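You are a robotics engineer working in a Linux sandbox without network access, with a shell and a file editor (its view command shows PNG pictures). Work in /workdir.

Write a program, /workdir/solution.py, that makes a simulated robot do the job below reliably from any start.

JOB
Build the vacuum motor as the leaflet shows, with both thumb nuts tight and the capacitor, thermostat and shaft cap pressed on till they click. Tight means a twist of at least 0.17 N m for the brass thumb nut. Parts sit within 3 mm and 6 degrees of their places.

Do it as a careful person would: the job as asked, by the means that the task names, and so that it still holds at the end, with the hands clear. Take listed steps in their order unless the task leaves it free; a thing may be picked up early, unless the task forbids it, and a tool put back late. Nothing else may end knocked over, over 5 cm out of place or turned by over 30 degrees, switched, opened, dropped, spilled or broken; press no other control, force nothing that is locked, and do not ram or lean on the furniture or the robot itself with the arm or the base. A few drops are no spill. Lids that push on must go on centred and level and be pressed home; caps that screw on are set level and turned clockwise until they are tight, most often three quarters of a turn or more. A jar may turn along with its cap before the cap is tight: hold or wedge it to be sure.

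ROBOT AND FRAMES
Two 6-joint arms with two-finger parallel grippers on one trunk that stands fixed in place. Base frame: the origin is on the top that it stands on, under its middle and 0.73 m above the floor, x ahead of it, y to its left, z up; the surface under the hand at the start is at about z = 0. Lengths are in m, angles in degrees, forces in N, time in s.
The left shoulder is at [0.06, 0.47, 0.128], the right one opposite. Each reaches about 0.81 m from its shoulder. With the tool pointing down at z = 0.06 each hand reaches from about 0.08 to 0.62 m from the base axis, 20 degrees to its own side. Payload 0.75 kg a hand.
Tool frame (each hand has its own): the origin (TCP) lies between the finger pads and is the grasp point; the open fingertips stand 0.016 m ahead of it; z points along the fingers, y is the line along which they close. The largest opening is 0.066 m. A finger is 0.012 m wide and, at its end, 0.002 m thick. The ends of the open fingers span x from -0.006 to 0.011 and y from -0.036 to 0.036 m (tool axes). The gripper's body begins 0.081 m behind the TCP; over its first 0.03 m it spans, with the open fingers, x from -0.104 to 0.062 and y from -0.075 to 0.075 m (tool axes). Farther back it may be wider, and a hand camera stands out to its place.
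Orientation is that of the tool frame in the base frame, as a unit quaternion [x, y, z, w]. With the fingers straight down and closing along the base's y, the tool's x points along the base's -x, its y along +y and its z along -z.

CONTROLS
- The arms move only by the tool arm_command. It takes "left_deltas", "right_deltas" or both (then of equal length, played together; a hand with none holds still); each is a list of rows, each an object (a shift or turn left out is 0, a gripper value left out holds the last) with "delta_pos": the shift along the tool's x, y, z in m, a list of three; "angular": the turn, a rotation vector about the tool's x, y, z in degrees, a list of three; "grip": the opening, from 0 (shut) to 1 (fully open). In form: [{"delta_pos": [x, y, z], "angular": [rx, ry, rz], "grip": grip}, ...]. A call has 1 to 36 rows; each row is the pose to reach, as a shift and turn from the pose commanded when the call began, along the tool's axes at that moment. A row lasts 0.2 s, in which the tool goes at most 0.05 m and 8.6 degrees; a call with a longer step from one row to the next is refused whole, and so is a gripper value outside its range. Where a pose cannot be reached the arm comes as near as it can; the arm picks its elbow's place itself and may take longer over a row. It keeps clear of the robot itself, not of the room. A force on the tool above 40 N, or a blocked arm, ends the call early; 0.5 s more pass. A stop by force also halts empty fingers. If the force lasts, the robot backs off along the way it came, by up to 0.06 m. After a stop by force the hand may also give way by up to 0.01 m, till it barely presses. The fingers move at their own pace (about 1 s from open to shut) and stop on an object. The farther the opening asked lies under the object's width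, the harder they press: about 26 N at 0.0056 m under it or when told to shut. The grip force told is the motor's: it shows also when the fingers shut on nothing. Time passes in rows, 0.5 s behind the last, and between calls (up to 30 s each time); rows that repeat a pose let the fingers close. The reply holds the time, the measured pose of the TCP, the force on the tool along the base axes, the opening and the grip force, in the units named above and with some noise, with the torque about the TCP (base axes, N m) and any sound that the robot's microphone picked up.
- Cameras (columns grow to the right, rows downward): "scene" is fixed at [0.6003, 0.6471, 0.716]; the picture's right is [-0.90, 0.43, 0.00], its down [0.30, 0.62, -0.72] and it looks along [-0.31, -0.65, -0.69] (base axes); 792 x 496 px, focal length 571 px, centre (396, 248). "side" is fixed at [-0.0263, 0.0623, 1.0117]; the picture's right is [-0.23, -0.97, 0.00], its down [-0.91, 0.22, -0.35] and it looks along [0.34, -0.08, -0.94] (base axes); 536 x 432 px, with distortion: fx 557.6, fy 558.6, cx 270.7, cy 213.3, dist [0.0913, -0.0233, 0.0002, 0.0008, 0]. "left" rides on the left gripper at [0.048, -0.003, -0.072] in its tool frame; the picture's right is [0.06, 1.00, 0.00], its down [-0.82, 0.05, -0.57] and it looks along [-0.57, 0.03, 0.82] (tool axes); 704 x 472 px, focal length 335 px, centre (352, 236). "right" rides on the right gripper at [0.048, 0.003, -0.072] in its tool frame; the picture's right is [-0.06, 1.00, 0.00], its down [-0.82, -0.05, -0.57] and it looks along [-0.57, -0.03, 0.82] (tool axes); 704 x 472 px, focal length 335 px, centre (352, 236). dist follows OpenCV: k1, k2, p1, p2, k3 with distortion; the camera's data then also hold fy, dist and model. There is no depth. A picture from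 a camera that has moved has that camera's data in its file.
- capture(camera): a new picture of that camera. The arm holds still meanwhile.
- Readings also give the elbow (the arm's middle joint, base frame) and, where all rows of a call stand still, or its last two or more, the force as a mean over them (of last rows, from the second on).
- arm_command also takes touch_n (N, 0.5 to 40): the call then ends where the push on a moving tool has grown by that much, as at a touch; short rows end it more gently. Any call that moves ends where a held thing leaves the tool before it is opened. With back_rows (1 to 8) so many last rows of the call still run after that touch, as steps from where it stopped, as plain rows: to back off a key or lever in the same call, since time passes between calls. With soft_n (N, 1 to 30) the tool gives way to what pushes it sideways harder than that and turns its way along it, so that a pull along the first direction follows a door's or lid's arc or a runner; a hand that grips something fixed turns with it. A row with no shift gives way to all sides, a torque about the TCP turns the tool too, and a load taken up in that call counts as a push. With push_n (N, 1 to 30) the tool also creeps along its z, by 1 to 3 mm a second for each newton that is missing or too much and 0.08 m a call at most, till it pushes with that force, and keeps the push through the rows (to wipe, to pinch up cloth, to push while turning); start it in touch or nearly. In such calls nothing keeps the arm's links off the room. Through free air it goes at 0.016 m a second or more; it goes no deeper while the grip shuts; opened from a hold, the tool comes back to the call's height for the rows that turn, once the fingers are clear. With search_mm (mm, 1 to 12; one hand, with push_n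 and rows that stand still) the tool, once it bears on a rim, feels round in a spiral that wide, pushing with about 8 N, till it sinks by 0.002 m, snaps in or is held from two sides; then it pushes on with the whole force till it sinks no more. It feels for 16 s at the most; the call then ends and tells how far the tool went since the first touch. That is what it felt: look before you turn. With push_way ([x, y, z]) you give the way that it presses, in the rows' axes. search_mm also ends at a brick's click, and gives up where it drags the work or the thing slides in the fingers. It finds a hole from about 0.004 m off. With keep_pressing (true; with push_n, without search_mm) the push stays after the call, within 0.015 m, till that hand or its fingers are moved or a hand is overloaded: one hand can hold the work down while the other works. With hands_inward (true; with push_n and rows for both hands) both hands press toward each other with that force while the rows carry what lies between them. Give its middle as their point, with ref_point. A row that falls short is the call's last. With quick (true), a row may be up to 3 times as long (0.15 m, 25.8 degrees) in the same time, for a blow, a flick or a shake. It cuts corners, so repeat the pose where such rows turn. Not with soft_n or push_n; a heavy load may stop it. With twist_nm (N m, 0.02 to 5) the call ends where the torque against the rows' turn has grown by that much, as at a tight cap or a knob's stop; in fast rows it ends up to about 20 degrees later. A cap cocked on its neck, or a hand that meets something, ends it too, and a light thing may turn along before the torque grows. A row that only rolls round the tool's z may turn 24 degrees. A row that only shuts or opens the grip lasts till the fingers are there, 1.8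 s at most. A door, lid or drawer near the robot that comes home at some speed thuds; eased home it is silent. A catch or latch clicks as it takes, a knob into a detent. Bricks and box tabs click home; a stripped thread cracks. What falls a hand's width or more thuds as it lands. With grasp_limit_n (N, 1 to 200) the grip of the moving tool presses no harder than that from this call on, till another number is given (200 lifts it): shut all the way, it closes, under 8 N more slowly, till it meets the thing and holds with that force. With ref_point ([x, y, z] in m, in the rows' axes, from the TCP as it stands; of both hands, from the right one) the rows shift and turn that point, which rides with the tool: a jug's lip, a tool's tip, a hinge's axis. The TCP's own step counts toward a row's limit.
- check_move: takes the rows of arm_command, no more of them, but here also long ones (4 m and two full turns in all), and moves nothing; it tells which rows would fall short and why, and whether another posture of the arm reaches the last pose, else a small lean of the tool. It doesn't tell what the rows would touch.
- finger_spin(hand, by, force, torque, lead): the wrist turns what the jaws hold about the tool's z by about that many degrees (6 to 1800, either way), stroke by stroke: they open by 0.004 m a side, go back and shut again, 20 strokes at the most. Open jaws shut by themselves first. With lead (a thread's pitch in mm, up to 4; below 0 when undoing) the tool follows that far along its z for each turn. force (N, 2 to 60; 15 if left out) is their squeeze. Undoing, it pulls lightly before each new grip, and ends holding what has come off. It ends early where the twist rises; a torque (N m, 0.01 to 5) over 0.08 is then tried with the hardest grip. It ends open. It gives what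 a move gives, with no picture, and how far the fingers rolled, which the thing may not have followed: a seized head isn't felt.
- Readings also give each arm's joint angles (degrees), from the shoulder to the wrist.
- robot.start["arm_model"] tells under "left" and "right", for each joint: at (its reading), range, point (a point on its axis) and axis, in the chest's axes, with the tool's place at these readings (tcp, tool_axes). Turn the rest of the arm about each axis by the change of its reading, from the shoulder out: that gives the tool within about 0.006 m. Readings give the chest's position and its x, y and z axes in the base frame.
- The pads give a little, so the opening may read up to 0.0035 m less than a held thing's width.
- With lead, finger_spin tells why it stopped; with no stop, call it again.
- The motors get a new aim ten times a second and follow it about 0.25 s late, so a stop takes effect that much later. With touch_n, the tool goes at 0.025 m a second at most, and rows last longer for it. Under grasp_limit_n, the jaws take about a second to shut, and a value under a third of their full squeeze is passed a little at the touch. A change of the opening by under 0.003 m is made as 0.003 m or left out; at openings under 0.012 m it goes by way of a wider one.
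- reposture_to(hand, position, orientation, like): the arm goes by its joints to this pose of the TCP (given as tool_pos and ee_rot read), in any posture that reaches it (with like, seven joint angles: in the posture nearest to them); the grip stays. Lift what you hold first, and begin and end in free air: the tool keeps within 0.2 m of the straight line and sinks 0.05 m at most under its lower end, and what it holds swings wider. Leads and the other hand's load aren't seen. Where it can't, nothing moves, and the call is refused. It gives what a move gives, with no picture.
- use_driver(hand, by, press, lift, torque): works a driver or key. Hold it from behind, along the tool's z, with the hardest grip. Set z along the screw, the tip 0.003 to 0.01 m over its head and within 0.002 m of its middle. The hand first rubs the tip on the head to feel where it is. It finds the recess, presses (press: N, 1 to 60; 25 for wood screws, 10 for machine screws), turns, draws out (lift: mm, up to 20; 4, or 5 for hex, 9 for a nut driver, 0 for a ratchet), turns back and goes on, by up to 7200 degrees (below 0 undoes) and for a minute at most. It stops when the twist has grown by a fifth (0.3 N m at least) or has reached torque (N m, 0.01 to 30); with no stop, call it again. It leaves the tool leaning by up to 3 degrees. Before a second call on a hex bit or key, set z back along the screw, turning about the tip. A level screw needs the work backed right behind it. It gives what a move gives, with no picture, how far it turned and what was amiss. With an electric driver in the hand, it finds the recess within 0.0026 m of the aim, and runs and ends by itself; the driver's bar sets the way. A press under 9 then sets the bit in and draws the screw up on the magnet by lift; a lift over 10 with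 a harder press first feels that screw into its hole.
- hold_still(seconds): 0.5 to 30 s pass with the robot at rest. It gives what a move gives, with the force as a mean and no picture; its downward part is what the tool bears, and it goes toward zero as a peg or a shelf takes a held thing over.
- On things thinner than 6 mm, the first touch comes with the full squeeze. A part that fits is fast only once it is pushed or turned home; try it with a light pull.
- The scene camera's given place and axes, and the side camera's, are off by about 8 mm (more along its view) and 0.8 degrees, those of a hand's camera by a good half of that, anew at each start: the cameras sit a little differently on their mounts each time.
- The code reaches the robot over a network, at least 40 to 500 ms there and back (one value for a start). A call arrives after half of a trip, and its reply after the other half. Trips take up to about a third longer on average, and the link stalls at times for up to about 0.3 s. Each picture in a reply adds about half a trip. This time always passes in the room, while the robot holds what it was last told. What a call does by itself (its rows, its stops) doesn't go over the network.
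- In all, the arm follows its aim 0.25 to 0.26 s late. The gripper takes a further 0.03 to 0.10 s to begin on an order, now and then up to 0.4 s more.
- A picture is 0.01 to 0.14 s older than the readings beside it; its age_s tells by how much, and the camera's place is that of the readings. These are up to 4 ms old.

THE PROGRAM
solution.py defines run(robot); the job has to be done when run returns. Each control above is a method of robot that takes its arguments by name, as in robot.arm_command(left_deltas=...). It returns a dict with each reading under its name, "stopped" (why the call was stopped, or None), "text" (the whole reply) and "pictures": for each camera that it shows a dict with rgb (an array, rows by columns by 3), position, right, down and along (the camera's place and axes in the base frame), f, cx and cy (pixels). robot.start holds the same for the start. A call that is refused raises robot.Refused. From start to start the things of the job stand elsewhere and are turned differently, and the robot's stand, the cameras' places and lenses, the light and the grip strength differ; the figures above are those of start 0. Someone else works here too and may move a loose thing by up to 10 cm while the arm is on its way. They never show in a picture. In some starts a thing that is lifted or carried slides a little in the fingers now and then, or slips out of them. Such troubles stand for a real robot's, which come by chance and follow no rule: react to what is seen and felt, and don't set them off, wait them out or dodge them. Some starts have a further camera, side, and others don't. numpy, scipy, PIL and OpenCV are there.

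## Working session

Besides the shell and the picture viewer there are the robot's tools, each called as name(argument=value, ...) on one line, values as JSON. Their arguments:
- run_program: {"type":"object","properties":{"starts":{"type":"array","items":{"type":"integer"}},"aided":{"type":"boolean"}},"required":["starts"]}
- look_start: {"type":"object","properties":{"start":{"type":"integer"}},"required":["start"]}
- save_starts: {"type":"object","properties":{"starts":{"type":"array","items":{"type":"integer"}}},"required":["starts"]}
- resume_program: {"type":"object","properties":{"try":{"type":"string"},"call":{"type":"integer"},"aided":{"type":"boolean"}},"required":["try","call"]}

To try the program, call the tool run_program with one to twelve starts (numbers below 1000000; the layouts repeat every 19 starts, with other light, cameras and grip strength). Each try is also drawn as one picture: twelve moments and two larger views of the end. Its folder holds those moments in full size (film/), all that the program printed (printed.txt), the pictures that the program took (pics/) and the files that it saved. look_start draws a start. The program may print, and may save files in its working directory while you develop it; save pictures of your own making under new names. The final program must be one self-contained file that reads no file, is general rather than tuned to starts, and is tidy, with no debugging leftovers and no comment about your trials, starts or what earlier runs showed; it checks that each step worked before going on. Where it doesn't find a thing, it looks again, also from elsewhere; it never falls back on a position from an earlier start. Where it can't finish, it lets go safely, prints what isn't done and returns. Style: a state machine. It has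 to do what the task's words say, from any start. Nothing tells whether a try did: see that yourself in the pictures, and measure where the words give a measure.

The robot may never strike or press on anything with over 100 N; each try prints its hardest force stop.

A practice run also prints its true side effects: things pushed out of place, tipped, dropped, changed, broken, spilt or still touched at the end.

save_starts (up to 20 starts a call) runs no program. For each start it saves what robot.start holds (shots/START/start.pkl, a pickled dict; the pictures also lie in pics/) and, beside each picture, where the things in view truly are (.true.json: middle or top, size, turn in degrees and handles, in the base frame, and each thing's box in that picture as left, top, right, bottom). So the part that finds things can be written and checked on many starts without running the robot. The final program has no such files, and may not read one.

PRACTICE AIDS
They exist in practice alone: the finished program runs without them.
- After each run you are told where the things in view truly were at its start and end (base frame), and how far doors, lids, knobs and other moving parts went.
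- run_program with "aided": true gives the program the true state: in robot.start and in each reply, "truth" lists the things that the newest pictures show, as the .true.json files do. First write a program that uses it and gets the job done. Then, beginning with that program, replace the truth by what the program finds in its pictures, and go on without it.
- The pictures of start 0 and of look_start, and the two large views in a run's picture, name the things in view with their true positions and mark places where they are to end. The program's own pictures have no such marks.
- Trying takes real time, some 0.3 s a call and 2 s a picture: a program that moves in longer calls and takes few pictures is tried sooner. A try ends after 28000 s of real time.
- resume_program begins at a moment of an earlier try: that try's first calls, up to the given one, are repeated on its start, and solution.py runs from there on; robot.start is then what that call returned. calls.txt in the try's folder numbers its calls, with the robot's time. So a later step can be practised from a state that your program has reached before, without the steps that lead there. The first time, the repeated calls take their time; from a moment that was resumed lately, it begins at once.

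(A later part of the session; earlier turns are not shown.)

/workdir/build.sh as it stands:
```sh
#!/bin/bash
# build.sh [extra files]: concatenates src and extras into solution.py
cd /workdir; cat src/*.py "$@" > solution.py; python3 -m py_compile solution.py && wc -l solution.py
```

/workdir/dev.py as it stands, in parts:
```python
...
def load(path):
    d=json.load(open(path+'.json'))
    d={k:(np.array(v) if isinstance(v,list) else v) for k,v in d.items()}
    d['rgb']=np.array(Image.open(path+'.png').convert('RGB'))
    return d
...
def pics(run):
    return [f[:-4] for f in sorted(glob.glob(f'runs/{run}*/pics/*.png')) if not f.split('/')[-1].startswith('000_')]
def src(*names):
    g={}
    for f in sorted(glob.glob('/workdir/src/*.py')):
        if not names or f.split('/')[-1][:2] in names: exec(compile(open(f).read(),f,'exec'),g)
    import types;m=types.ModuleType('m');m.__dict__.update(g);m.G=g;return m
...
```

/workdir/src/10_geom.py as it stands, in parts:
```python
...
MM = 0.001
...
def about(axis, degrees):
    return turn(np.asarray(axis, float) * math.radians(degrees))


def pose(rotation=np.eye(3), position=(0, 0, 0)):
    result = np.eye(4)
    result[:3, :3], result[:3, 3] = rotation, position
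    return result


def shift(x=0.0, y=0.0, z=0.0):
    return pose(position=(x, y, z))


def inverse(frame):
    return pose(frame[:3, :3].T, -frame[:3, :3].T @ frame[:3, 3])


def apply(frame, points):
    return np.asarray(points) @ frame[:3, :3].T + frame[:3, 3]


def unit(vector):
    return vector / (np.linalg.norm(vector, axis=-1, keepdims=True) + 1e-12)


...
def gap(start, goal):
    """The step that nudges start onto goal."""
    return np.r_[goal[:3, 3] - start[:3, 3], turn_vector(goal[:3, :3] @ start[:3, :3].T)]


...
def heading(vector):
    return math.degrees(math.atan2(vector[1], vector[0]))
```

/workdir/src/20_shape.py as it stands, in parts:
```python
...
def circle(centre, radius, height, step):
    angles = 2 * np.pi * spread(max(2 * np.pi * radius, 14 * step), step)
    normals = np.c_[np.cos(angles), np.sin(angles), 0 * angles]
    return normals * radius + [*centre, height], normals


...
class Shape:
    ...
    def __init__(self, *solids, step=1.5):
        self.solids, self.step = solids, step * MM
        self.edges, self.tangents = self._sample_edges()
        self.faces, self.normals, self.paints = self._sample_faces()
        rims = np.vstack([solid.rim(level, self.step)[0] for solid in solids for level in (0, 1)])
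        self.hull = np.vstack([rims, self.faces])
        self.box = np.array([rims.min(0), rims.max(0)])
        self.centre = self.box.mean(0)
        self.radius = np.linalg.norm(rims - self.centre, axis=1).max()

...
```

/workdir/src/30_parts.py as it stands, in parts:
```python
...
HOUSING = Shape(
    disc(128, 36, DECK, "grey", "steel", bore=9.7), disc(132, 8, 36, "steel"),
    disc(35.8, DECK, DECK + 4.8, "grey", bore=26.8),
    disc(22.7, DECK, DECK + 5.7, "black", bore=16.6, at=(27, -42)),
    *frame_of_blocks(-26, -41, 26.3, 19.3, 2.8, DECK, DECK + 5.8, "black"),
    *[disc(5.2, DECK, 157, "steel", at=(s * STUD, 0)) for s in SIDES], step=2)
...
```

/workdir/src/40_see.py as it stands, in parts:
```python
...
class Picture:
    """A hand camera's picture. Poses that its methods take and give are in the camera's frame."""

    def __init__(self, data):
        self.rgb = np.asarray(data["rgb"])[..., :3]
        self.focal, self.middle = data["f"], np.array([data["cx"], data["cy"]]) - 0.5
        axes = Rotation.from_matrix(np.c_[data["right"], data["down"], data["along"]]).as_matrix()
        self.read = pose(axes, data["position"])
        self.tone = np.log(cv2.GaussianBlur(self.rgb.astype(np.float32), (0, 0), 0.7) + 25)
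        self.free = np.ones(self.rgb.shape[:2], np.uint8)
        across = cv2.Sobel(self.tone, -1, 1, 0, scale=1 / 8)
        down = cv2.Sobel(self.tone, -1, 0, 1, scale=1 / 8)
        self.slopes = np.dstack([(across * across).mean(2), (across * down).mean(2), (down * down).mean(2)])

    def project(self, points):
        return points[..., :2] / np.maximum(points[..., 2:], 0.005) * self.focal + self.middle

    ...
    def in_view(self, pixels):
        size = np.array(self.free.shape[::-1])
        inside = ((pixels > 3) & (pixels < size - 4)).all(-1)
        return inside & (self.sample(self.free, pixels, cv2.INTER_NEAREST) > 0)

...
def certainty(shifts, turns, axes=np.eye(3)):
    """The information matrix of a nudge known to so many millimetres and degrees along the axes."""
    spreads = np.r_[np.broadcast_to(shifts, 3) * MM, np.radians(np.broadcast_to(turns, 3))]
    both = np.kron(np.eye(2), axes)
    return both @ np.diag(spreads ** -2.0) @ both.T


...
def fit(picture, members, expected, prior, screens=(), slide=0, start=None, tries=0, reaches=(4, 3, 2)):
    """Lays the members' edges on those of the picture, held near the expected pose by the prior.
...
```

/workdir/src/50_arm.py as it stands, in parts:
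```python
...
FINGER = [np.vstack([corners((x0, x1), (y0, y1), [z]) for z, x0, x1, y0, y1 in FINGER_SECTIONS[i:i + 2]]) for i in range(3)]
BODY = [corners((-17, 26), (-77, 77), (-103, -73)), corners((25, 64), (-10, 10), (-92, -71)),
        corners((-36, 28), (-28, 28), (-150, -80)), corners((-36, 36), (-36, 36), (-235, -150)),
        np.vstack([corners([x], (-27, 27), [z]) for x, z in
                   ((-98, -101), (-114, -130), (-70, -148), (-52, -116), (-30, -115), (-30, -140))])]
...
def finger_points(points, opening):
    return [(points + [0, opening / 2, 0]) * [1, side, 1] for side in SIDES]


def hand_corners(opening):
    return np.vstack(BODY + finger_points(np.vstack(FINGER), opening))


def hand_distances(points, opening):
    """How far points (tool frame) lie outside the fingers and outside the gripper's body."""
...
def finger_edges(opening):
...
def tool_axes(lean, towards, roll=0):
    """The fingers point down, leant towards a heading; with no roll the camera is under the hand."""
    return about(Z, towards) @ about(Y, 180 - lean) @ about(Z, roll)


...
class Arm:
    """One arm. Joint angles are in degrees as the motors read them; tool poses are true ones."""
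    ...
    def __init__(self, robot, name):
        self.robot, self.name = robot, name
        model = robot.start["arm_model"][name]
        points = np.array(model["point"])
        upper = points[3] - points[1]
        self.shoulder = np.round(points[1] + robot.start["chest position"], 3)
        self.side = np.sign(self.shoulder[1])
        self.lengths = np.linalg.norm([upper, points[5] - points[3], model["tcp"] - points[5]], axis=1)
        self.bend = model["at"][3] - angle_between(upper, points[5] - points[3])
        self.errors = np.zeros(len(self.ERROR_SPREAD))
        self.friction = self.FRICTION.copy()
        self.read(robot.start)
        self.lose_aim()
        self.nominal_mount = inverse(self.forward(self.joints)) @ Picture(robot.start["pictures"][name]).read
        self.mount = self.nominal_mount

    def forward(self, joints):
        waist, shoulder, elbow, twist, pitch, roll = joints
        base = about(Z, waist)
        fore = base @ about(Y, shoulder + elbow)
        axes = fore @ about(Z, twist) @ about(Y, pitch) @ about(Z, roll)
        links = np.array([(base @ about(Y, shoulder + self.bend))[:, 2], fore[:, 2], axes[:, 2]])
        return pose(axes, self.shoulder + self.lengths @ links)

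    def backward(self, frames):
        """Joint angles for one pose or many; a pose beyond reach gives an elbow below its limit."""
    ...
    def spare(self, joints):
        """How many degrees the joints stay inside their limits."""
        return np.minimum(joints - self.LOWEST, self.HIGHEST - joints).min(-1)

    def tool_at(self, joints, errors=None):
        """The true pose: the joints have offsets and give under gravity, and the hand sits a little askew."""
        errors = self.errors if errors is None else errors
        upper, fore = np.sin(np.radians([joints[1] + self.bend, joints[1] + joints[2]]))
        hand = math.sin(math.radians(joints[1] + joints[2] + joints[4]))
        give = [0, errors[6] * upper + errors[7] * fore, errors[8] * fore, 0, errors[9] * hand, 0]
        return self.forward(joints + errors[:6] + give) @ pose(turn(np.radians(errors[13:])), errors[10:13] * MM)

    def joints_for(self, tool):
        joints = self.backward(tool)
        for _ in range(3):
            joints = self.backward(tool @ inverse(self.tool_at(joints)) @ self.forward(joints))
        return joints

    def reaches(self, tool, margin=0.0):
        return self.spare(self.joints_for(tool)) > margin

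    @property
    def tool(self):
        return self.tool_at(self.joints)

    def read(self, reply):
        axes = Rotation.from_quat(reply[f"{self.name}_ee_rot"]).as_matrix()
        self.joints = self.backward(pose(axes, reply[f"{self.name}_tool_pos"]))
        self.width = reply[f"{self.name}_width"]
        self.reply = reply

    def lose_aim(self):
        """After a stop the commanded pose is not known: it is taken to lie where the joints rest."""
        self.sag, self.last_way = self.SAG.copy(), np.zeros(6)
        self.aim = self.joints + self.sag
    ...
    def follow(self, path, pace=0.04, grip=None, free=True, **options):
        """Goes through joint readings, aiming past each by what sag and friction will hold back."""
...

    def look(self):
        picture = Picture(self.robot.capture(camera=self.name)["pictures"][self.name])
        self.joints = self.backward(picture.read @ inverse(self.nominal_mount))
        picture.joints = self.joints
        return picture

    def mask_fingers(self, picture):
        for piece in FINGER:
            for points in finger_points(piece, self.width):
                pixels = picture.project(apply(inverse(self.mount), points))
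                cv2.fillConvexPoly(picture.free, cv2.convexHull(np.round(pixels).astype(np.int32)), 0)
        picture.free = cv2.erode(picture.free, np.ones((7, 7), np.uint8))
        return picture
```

View /workdir/v/a.png

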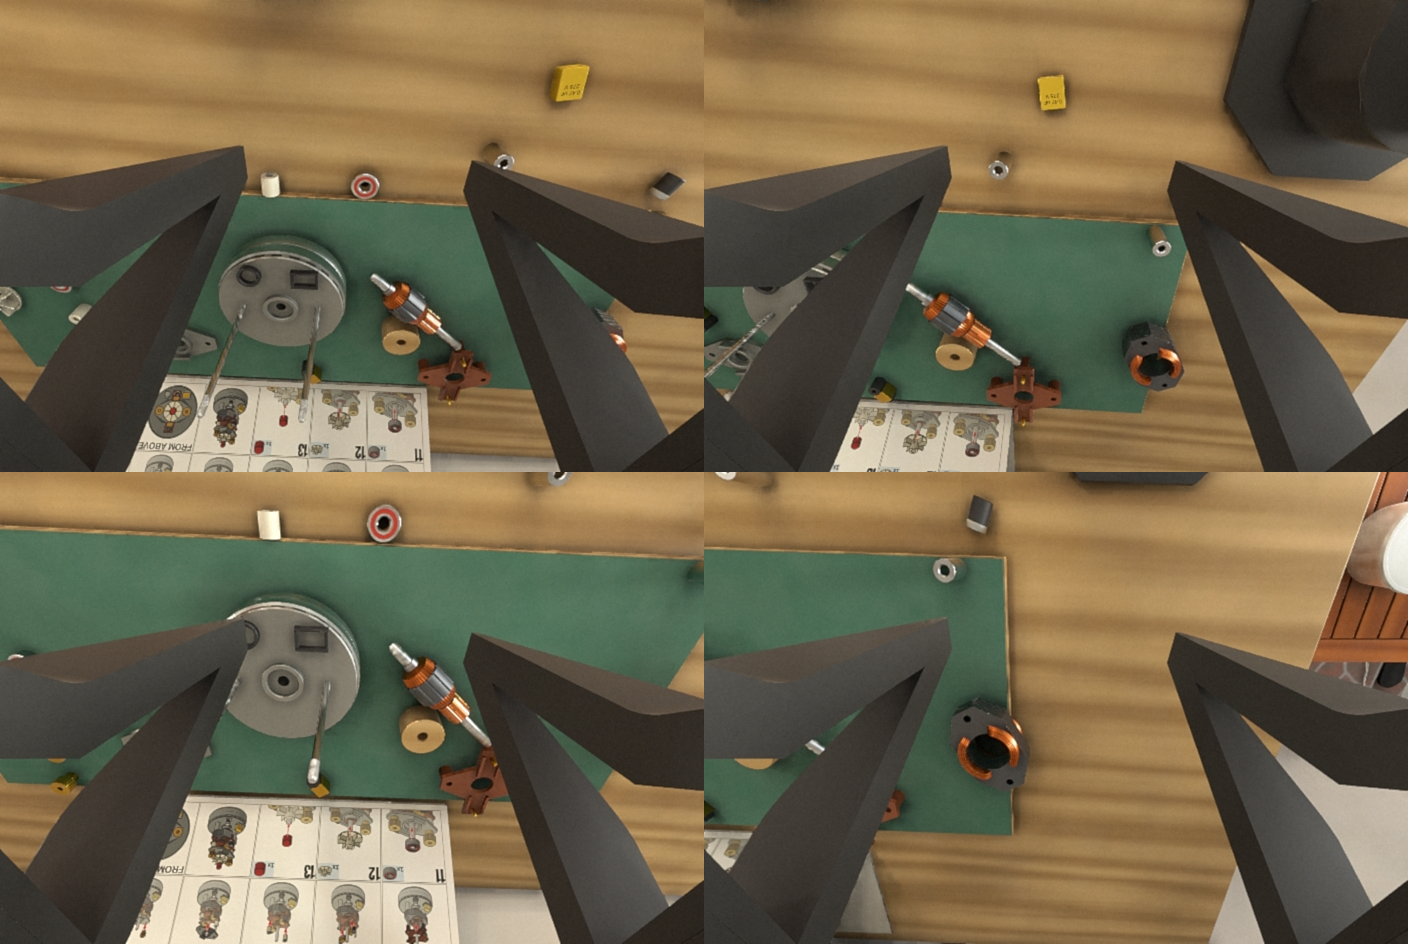

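```bash
cd /workdir && cat > src/60_scene.py <<'E'
# ---------------------------------------------------------------- what is known of the bench

MAT_TOP = 0.012
SIGHT = unit(np.array([-0.24, 0, 1]))


def post(x, y, radius, low, high):
    levels = np.arange(low, high + 1e-6, 0.012)
    return np.vstack([circle((x, y), radius, level, 0.012)[0] for level in levels])


class Scene:
    """The things, the growing motor and the arms' errors, which are estimated with the housing's place."""

    def __init__(self, arms):
        self.arms = arms
        self.things = []
        self.built = [(HOUSING, np.eye(4))]
        self.housing = None
        self.mat = np.array([[0.15, -0.45], [0.50, 0.45]])
        self.place = np.zeros(3)
        self.doubt = np.diag(np.r_[Arm.ERROR_SPREAD, Arm.ERROR_SPREAD, 30, 30, 10] ** 2)
        self.fixtures = np.vstack([post(0, 0, 0.025, 0, 0.45), post(0, 0, 0.05, 0, 0.025)] + [
            post(*arm.shoulder[:2], radius, low, high) for arm in arms
            for radius, low, high in ((0.115, 0, 0.024), (0.075, 0.024, 0.17))])

    @staticmethod
    def housing_at(place):
        return pose(about(Z, place[2]), (place[0] * MM, place[1] * MM, MAT_TOP))

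    def put_housing(self, frame, doubt=(30, 30, 10)):
        self.housing = frame
        self.place = np.r_[frame[:2, 3] / MM, heading(frame[:3, 0])]
        self.doubt[-3:], self.doubt[:, -3:] = 0, 0
        self.doubt[-3:, -3:] = np.diag(np.square(doubt))

    def find_housing(self, picture, stir=0.0, screens=(), slide=0, tries=2, least=0.5):
        """Fits the motor in a picture, given how many millimetres it may have moved, and learns from the fit."""
        arm, size = picture.arm, len(Arm.ERROR_SPREAD)
        first = self.arms.index(arm) * size
        state = np.r_[self.arms[0].errors, self.arms[1].errors, self.place]

        def predict(values):
            return inverse(arm.tool_at(picture.joints, values[first:first + size]) @ arm.mount) @ self.housing_at(values[-3:])

        expected, rate = predict(state), np.zeros((6, len(state)))
        for index in [*range(first, first + size), -3, -2, -1]:
            rate[:, index] = gap(expected, predict(state + 0.01 * np.eye(len(state))[index])) / 0.01
        doubt = self.doubt + np.diag(np.r_[np.zeros(2 * size), stir, stir, stir] ** 2)
        spread_seen = rate @ doubt @ rate.T + np.linalg.inv(certainty(0.4, 0.2))
        found = fit(picture, self.built, expected, np.linalg.inv(spread_seen), screens, slide, tries=tries)
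        if found.score < least or found.shown < 0.2:
            return None
        gain = doubt @ rate.T @ np.linalg.inv(spread_seen)
        state += gain @ gap(expected, found.frame)
        self.doubt = doubt - gain @ (spread_seen - np.linalg.inv(found.information)) @ gain.T
        self.arms[0].errors, self.arms[1].errors, self.place = state[:size], state[size:-3], state[-3:]
        self.housing = picture.camera @ found.frame
        return found

    def ground(self, points, margin=0.0):
        """The height of the table or the mat under the points."""
        flat = np.asarray(points)[..., :2]
        return MAT_TOP * ((flat > self.mat[0] - margin) & (flat < self.mat[1] + margin)).all(-1)

    def obstacles(self, ignore=()):
        clouds = [apply(thing.frame, thing.kind.shape.cloud) for thing in self.things if thing not in ignore]
        motor = [apply(self.housing @ place, shape.cloud) for shape, place in self.built]
        return np.vstack(clouds + motor + [self.fixtures])

    def headroom(self, points):
        """How far points stay above the bench and short of the leaflet that leans behind the mat."""
        leaflet = (self.mat[1, 0] + 0.015 - points[..., 0]) * 0.88 + points[..., 2] * 0.47
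        return np.minimum(points[..., 2] - self.ground(points, 0.003), leaflet).min(-1)

    def clearance(self, tool, opening, obstacles, load=None):
        """The least distances from the room of the fingers, and of the gripper's body and a (shape, pose) load."""
        near = (obstacles - tool[:3, 3]) @ tool[:3, :3]
        near = np.vstack([near[(abs(near - [-0.025, 0, -0.08]) < [0.12, 0.11, 0.19]).all(1)], [0, 0, 1]])
        fingers, body = (part.min() for part in hand_distances(near, opening))
        finger_corners, body_corners = hand_corners(opening)
        fingers = min(fingers, self.headroom(apply(tool, finger_corners)))
        body = min(body, self.headroom(apply(tool, body_corners)))
        if load:
            shape, frame = load[0], tool @ load[1]
            outside = abs((obstacles - frame[:3, 3]) @ frame[:3, :3] - shape.centre) - (shape.box[1] - shape.centre)
            body = min(body, outside.max(1).min(), self.headroom(apply(frame, shape.cloud)))
        return fingers, body

    def route(self, arm, goal, opening, load=None, ignore=()):
        """Joint readings that lead to a tool pose well clear of everything, or None."""
        obstacles = self.obstacles(ignore)
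        start, end = arm.joints, arm.joints_for(goal)

        def room(joints):
            return min(self.clearance(arm.tool_at(joints), opening, obstacles, load))

        def free(a, b):
            count = math.ceil(abs(b - a).max() / 2.5) + 1
            least = min(0.016, *[room(joints) - 0.003 for joints in (a, b) if joints is start or joints is end], 1)
            shares = sorted(np.arange(1, count + 1) / count, key=lambda share: abs(share - 0.5))
            return all(room(a + share * (b - a)) > least for share in shares)

        def raised(joints, height):
            tool = arm.tool_at(joints)
            inward = unit((arm.shoulder - tool[:3, 3]) * [1, 1, 0])
            for back in (0, 0.02, 0.04, 0.07, 0.1):
                higher = arm.joints_for(shift(*(inward * back + Z * height)) @ tool)
                if arm.spare(higher) > -2 and abs(higher - joints).max() < 60:
                    return [higher]
            return []

        hub = np.r_[start[0], -22, 100, 0, 85, start[5]], np.r_[end[0], -22, 100, 0, 85, end[5]]
        for up, down in ((0, 0), (0.06, 0), (0, 0.06), (0.06, 0.06), (0.13, 0), (0, 0.13), (0.13, 0.13), (0.2, 0.2)):
            for middle in ([], list(hub)):
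                path = [start] + (raised(start, up) if up else []) + middle + (raised(end, down) if down else []) + [end]
                if all(free(a, b) for a, b in zip(path, path[1:])):
                    return path[1:]
        return None


def viewpoint(arm, target, distance, axes):
    """The tool pose that shows the target in the clear part of the picture, just beyond the fingertips."""
    return pose(axes, target - axes @ (distance * SIGHT + arm.mount[:3, 3]))
E
python3 - <<'E'
import re
p='/workdir/src/50_arm.py';s=open(p).read()
s=s.replace('''def hand_corners(opening):
    return np.vstack(BODY + finger_points(np.vstack(FINGER), opening))
''','''def hand_corners(opening):
    return np.vstack(finger_points(np.vstack(FINGER), opening)), np.vstack(BODY)
''')
s=s.replace('''        self.nominal_mount = inverse(self.forward(self.joints)) @ Picture(robot.start["pictures"][name]).read
        self.mount = self.nominal_mount
''','''        self.mount = self.nominal_mount = None
''')
s=s[:s.index('    def look(self):')]+'''    def look(self):
        picture = Picture(self.robot.capture(camera=self.name)["pictures"][self.name], self)
        if self.mount is None:
            self.mount = self.nominal_mount = inverse(self.forward(self.joints)) @ picture.read
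        picture.joints = self.joints = self.backward(picture.read @ inverse(self.nominal_mount))
        picture.width = self.width
        return self.mask_fingers(picture)

    def mask_fingers(self, picture):
        picture.free[:] = 1
        for piece in FINGER:
            for points in finger_points(piece, picture.width):
                pixels = picture.project(apply(inverse(self.mount), points))
                cv2.fillConvexPoly(picture.free, cv2.convexHull(np.round(pixels).astype(np.int32)), 0)
        picture.free = cv2.erode(picture.free, np.ones((5, 5), np.uint8))
        return picture

    def find_fingers(self, pictures):
        """Finds how the camera sits on the hand from the fingers, which stay sharp in a blend of pictures."""
        blend = Picture({**pictures[0].data, "rgb": np.mean([picture.rgb for picture in pictures], 0)})
        fingers, expected = [(finger_edges(pictures[0].width), np.eye(4))], inverse(self.nominal_mount)
        found = max((fit(blend, fingers, expected, certainty(4, 0.4), slide=45, start=shift(z=depth * MM) @ expected)
                     for depth in range(-12, 13, 2)), key=lambda found: found.score)
        self.mount = inverse(found.frame)
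        for picture in pictures:
            self.mask_fingers(picture)
        return found.score
'''+'\n\n'
open(p,'w').write(s)
p='/workdir/src/40_see.py';s=open(p).read()
s=s.replace('''    def __init__(self, data):
        self.rgb =''','''    def __init__(self, data, arm=None):
        self.data, self.arm, self.joints, self.width = data, arm, None, None
        self.rgb =''')
s=s.replace('''    def project(self, points):''','''    @property
    def camera(self):
        """Where the camera stood, by all that is known of the arm by now."""
        return self.arm.tool_at(self.joints) @ self.arm.mount

    def project(self, points):''')
open(p,'w').write(s)
p='/workdir/src/20_shape.py';s=open(p).read()
s=s.replace('''        self.hull = np.vstack([rims, self.faces])
''','''        skin = np.vstack([rims, self.faces])
        self.cloud = skin[np.unique(np.round(skin / (2 * self.step)), axis=0, return_index=True)[1]]
''')
open(p,'w').write(s)
E
cat > exp.py <<'E'
import pickle,time
SURVEY=[(.24,.42,.22,-10),(.37,.40,.22,-5),(.37,.22,.235,3),(.33,.07,.235,7),(.22,.05,.235,0),(.12,.07,.23,0),(.11,.24,.22,-5),(.24,.24,.225,-10)]
CAL=[(.28,12,0,0),(.25,22,0,85),(.25,28,50,0),(.34,42,0,0),(.25,28,-50,0),(.25,22,0,-85),(.23,32,0,-150)]
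def run(robot):
    arms=[Arm(robot,n) for n in('left','right')];log=[];scene=Scene(arms)
    H=[t for t in robot.start['truth']['things'] if t['name']=='motor housing'] if isinstance(robot.start['truth'],dict) else [t for t in robot.start['truth'] if t['name']=='motor housing']
    H=H[0]
    scene.put_housing(pose(about(Z,H['yaw']),(*H['centre'][:2],MAT_TOP)))
    def shot(a,tag):
        p=a.look();log.append((a.name,tag,a.joints,a.width));return p
    def go(a,T):
        t=time.time();path=scene.route(a,T,.066)
        if path is None: print('no route');return False
        if not a.follow(path): print(a.reply['text'][-200:])
        return True
    home=lambda a:pose(tool_axes(0,0),(.25,a.side*.42,.25))
    for a in arms[::-1]:
        a.follow([a.joints_for(pose(tool_axes(10,-a.side*30),(.28,a.side*.3,.27))),a.joints_for(home(a))])
    for a in arms:
        s=a.side;P=[]
        for (x,y,z,lean) in SURVEY:
            if go(a,pose(tool_axes(lean,0),(x,s*y,z))): P.append(shot(a,'survey'))
        fs=a.find_fingers(P);sc=[]
        for k,(d,lean,to,roll) in enumerate(CAL):
            c=apply(scene.housing,(0,0,.05));h=heading(c-a.shoulder)
            T=viewpoint(a,c,d,tool_axes(lean,h+s*to,s*roll))
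            if not a.reaches(T): sc.append('x');continue
            if not go(a,T): continue
            p=shot(a,'cal');f=scene.find_housing(p,slide=60 if k==0 else 25,tries=8)
            sc.append(f and int(100*f.score))
        print(a.name[0],int(fs*100),*sc)
        go(a,home(a))
    print(np.round(scene.place-[H['centre'][0]*1e3,H['centre'][1]*1e3,H['yaw']],1))
    pickle.dump(dict(log=log,arms=[(a.errors,a.mount,a.nominal_mount) for a in arms],place=scene.place,doubt=scene.doubt,truth=robot.start['truth']),open('log.pkl','wb'))
E
./build.sh exp.py
```

```text
916 solution.py
```

run_program(starts=[0,1], aided=true)

```text
start 0: the program ran to its end; ended at 106 s after 64 calls; force stops 0; side effects: none; picture: runs/007_start0/film.png
truly, at the start (base frame, m): motor housing middle [0.32, -0.01, 0.092], turned -90.0 degrees; ball bearing middle [0.201, 0.069, 0.006], turned 59.0 degrees; ball bearing middle [0.335, -0.269, 0.018], turned -4.0 degrees; long steel spacer middle [0.164, 0.183, 0.016], turned -170.0 degrees; short nylon spacer middle [0.385, -0.265, 0.022], turned 82.0 degrees; long steel spacer middle [0.225, 0.331, 0.028], turned 29.0 degrees; short nylon spacer middle [0.205, -0.022, 0.008], turned 90.0 degrees; field coil middle [0.38, 0.355, 0.03], turned -152.0 degrees; armature middle [0.347, 0.14, 0.03], turned 137.0 degrees; brush plate middle [0.46, 0.205, 0.029], turned -90.0 degrees; carbon brush middle [0.367, -0.181, 0.021], turned -65.0 degrees; carbon brush middle [0.482, 0.014, 0.021], turned 124.0 degrees; end bracket middle [0.435, -0.16, 0.019], turned -90.0 degrees; cooling fan middle [0.368, -0.362, 0.024], turned 114.0 degrees; brass thumb nut middle [0.44, -0.28, 0.023], turned -44.0 degrees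; brass thumb nut middle [0.495, -0.297, 0.023], turned 94.0 degrees
truly, at the end (base frame, m): motor housing middle [0.32, -0.01, 0.092], turned -90.0 degrees; ball bearing middle [0.201, 0.069, 0.006], turned 59.0 degrees; ball bearing middle [0.335, -0.269, 0.018], turned -4.0 degrees; long steel spacer middle [0.164, 0.183, 0.016], turned -170.0 degrees; short nylon spacer middle [0.385, -0.265, 0.022], turned 82.0 degrees; long steel spacer middle [0.225, 0.331, 0.028], turned 29.0 degrees; short nylon spacer middle [0.205, -0.022, 0.008], turned 90.0 degrees; field coil middle [0.38, 0.355, 0.03], turned -152.0 degrees; armature middle [0.347, 0.14, 0.03], turned 137.0 degrees; brush plate middle [0.46, 0.205, 0.029], turned -90.0 degrees; carbon brush middle [0.367, -0.181, 0.021], turned -65.0 degrees; carbon brush middle [0.482, 0.014, 0.021], turned 124.0 degrees; end bracket middle [0.435, -0.16, 0.019], turned -90.0 degrees; cooling fan middle [0.368, -0.362, 0.024], turned 114.0 degrees; brass thumb nut middle [0.44, -0.28, 0.023], turned -44.0 degrees; brass thumb nut middle [0.495, -0.297, 0.023], turned 94.0 degrees
l 85 74 71 71 70 75 70 76
r 85 67 65 64 65 70 66 73
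[ 1.6 -1.8  0.3]

start 1: the program ran to its end; ended at 101 s after 64 calls; force stops 0; side effects: none; picture: runs/007_start1/film.png
truly, at the start (base frame, m): motor housing middle [0.27, -0.01, 0.092], turned -90.0 degrees; ball bearing middle [0.158, -0.193, 0.013], turned -160.0 degrees; ball bearing middle [0.155, -0.026, 0.012], turned 162.0 degrees; long steel spacer middle [0.238, 0.392, 0.016], turned 98.0 degrees; short nylon spacer middle [0.155, -0.247, 0.01], turned -107.0 degrees; long steel spacer middle [0.132, 0.336, 0.016], turned -179.0 degrees; short nylon spacer middle [0.366, -0.295, 0.022], turned -13.0 degrees; field coil middle [0.341, 0.307, 0.03], turned -19.0 degrees; armature middle [0.442, 0.053, 0.031], turned 163.0 degrees; brush plate middle [0.41, 0.205, 0.029], turned -90.0 degrees; carbon brush middle [0.454, -0.006, 0.021], turned -5.0 degrees; carbon brush middle [0.306, -0.125, 0.021], turned -165.0 degrees; end bracket middle [0.405, -0.118, 0.019], turned -73.0 degrees; cooling fan middle [0.298, -0.389, 0.024], turned 42.0 degrees; brass thumb nut middle [0.225, -0.169, 0.023], turned 87.0 degrees; brass thumb nut middle [0.411, -0.25, 0.023], turned -48.0 degrees
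truly, at the end (base frame, m): motor housing middle [0.27, -0.01, 0.092], turned -90.0 degrees; ball bearing middle [0.158, -0.193, 0.013], turned -160.0 degrees; ball bearing middle [0.155, -0.026, 0.012], turned 162.0 degrees; long steel spacer middle [0.238, 0.392, 0.016], turned 98.0 degrees; short nylon spacer middle [0.155, -0.247, 0.01], turned -107.0 degrees; long steel spacer middle [0.132, 0.336, 0.016], turned -179.0 degrees; short nylon spacer middle [0.366, -0.295, 0.022], turned -13.0 degrees; field coil middle [0.341, 0.307, 0.03], turned -19.0 degrees; armature middle [0.442, 0.053, 0.031], turned 163.0 degrees; brush plate middle [0.41, 0.205, 0.029], turned -90.0 degrees; carbon brush middle [0.454, -0.006, 0.021], turned -5.0 degrees; carbon brush middle [0.306, -0.125, 0.021], turned -165.0 degrees; end bracket middle [0.405, -0.118, 0.019], turned -73.0 degrees; cooling fan middle [0.298, -0.389, 0.024], turned 42.0 degrees; brass thumb nut middle [0.225, -0.169, 0.023], turned 87.0 degrees; brass thumb nut middle [0.411, -0.25, 0.023], turned -48.0 degrees
l 90 73 70 74 68 73 73 75
r 89 78 78 76 78 78 76 79
[-2.1  1.2  0.6]
```

```bash
cd /workdir && ls runs/007_start0 && cat >> dev.py <<'E'
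import pickle
class _R: pass
def restore(m,run):
    "arms, scene, pictures of a survey run"
    d=glob.glob(f'runs/{run}*')[0];S=pickle.load(open(d+'/log.pkl','rb'));n=int(d.split('start')[1])
    r=_R();r.start=pickle.load(open(f'shots/{n%19}/start.pkl','rb'))
    arms=[m.Arm(r,h) for h in('left','right')]
    for a,(e,mo,no) in zip(arms,S['arms']): a.errors,a.mount,a.nominal_mount=e,mo,no
    sc=m.Scene(arms);sc.place,sc.doubt=S['place'],S['doubt'];sc.housing=sc.housing_at(sc.place);P=[]
    for f,(h,tag,j,w) in zip(pics(d[5:]+'/../'+d[5:]) if 0 else [f[:-4] for f in sorted(glob.glob(d+'/pics/*.png')) if not f.split('/')[-1].startswith('000_')],S['log']):
        a=arms[h=='right'];p=m.Picture(load(f),a);p.joints,p.width,p.tag=j,w,tag;a.mask_fingers(p);P.append(p)
    return sc,P
def truth(n):
    T={}
    for f in glob.glob(f'shots/{n%19}/pics/*.true.json'):
        for t in json.load(open(f))['things']: T[t['name'],tuple(t['centre'])]=t
    return list(T.values())
E
python3 - <<'E'
from dev import *
m=src()
SH={'ball bearing':m.BEARING,'long steel spacer':m.SPACER,'short nylon spacer':m.NYLON,'field coil':m.COIL,'brush plate':m.PLATE,'carbon brush':m.BRUSH,'end bracket':m.BRACKET,'cooling fan':m.FAN,'brass thumb nut':m.NUT}
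for n in(0,1):
  sc,P=restore(m,f'007_start{n}')
  for t in truth(n):
    if t['name'] not in SH or t['tilt']>3: continue
    sh=SH[t['name']];F=m.pose(m.about(m.Z,t['yaw']),t['centre'])@m.shift(*-sh.centre);out=[]
    for p in P:
        if p.tag!='survey': continue
        C=p.camera;ex=m.inverse(C)@F
        if not p.in_view(p.project(m.apply(ex,sh.cloud))).mean()>.9: continue
        f=m.fit(p,[(sh,np.eye(4))],ex,m.certainty((8,8,.5),(.5,.5,5),C[:3,:3].T),slide=14)
        g=m.gap(F,C@f.frame);out.append(f'{p.arm.name[0]}({g[0]*1e3:.1f},{g[1]*1e3:.1f}|{f.score:.2f})')
    print(t['name'][:12],t['centre'][:2],*out)
E
```

```text
calls.txt
film
film.png
log.pkl
pics
printed.txt
solution.py
ball bearing [0.201, 0.069] l(1.8,-1.3|0.92) l(0.7,-0.4|0.87) l(2.6,0.5|0.88) r(0.7,-3.2|0.87)
ball bearing [0.335, -0.269] r(-2.8,-3.9|0.86) r(2.2,-2.6|0.85) r(-2.2,0.3|0.79) r(-1.8,-1.0|0.86)
long steel s [0.164, 0.183] l(1.0,-1.9|0.47) l(1.3,0.1|0.56) r(-1.8,-6.6|0.59)
short nylon  [0.385, -0.265] r(-3.5,-3.6|0.86) r(-0.9,-2.7|0.82) r(1.7,-2.1|0.82) r(-2.9,0.8|0.79) r(-2.3,-1.0|0.85)
long steel s [0.225, 0.331] l(2.0,-0.5|0.68) l(0.8,-1.0|0.63) l(1.5,-1.5|0.64)
field coil [0.38, 0.355] l(1.3,-0.3|0.54) l(2.0,-1.4|0.66) l(1.4,-2.6|0.61) l(0.1,-0.8|0.60)
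brush plate [0.46, 0.205] l(3.2,-1.5|0.68) l(4.0,1.3|0.55) l(4.5,0.9|0.59) l(3.4,-0.0|0.63)
carbon brush [0.367, -0.181] l(1.8,-0.3|0.55) r(-4.1,-5.5|0.61) r(-1.4,-3.3|0.57) r(1.3,-2.3|0.57) r(0.2,-0.1|0.55) r(-4.4,-1.6|0.56) r(-2.9,-2.3|0.56)
carbon brush [0.482, 0.014] l(1.7,-1.4|0.63) l(0.4,-0.5|0.53) l(0.5,0.2|0.48) l(-0.3,2.2|0.58) r(-0.9,-2.2|0.56) r(-2.0,-1.3|0.61) r(-4.7,-0.5|0.55)
end bracket [0.435, -0.16] r(-1.4,-3.3|0.75) r(0.6,-0.4|0.68) r(-0.8,0.8|0.63) r(-4.6,-0.4|0.63) r(-3.6,-1.9|0.70)
cooling fan [0.368, -0.362] r(-4.7,-1.1|0.72) r(-2.9,-3.0|0.76) r(-0.1,-2.7|0.66) r(-1.9,1.1|0.65)
brass thumb  [0.44, -0.28] r(-5.7,-1.7|0.73) r(-0.2,-2.5|0.78) r(-2.4,0.6|0.70) r(-2.1,-0.6|0.73)
brass thumb  [0.495, -0.297] r(-6.5,-0.9|0.64) r(-4.0,-2.7|0.74) r(-0.7,-2.1|0.72) r(1.7,1.1|0.51) r(-3.2,1.7|0.52) r(-3.2,0.3|0.60)
long steel s [0.238, 0.392] l(-7.0,1.5|0.58) l(-6.5,1.3|0.61)
short nylon  [0.155, -0.247] r(0.4,0.7|0.83) r(0.1,-0.1|0.79)
long steel s [0.132, 0.336] l(-5.3,-1.5|0.53) l(-5.2,0.4|0.66)
short nylon  [0.366, -0.295] r(-2.3,1.0|0.84) r(-0.7,1.7|0.87) r(0.1,2.3|0.81) r(0.7,3.2|0.83) r(-1.3,3.0|0.81) r(-0.8,2.5|0.86)
field coil [0.341, 0.307] l(-5.8,1.5|0.60) l(-4.7,1.1|0.56) l(-5.5,2.8|0.59) l(-6.2,2.8|0.60)
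brush plate [0.41, 0.205] l(-3.5,2.4|0.76) l(-1.1,4.5|0.61) l(-0.9,3.9|0.63) l(-3.2,3.8|0.66)
carbon brush [0.454, -0.006] l(-2.6,3.0|0.43) l(-2.0,2.7|0.52) l(-3.8,3.3|0.45) l(-2.5,6.3|0.44) r(-3.7,2.8|0.54) r(-5.2,3.0|0.51) r(-6.4,2.8|0.48) r(-7.6,0.6|0.52)
carbon brush [0.306, -0.125] r(-1.8,2.2|0.61) r(-2.3,2.3|0.62) r(-3.7,0.3|0.65)
end bracket [0.405, -0.118] l(-1.1,2.6|0.73) r(-2.3,1.7|0.81) r(-1.4,2.9|0.77) r(-2.1,3.1|0.75) r(-2.8,3.0|0.73) r(-3.8,1.8|0.72)
cooling fan [0.298, -0.389] r(0.2,1.5|0.72)
brass thumb  [0.225, -0.169] l(-1.2,2.6|0.77) r(-0.4,0.9|0.81) r(-1.3,0.2|0.79) r(-1.2,-0.1|0.78)
brass thumb  [0.411, -0.25] r(-0.4,2.4|0.83) r(0.5,3.1|0.75) r(-0.5,3.7|0.70) r(-1.7,3.0|0.72) r(-1.3,2.6|0.78)
```

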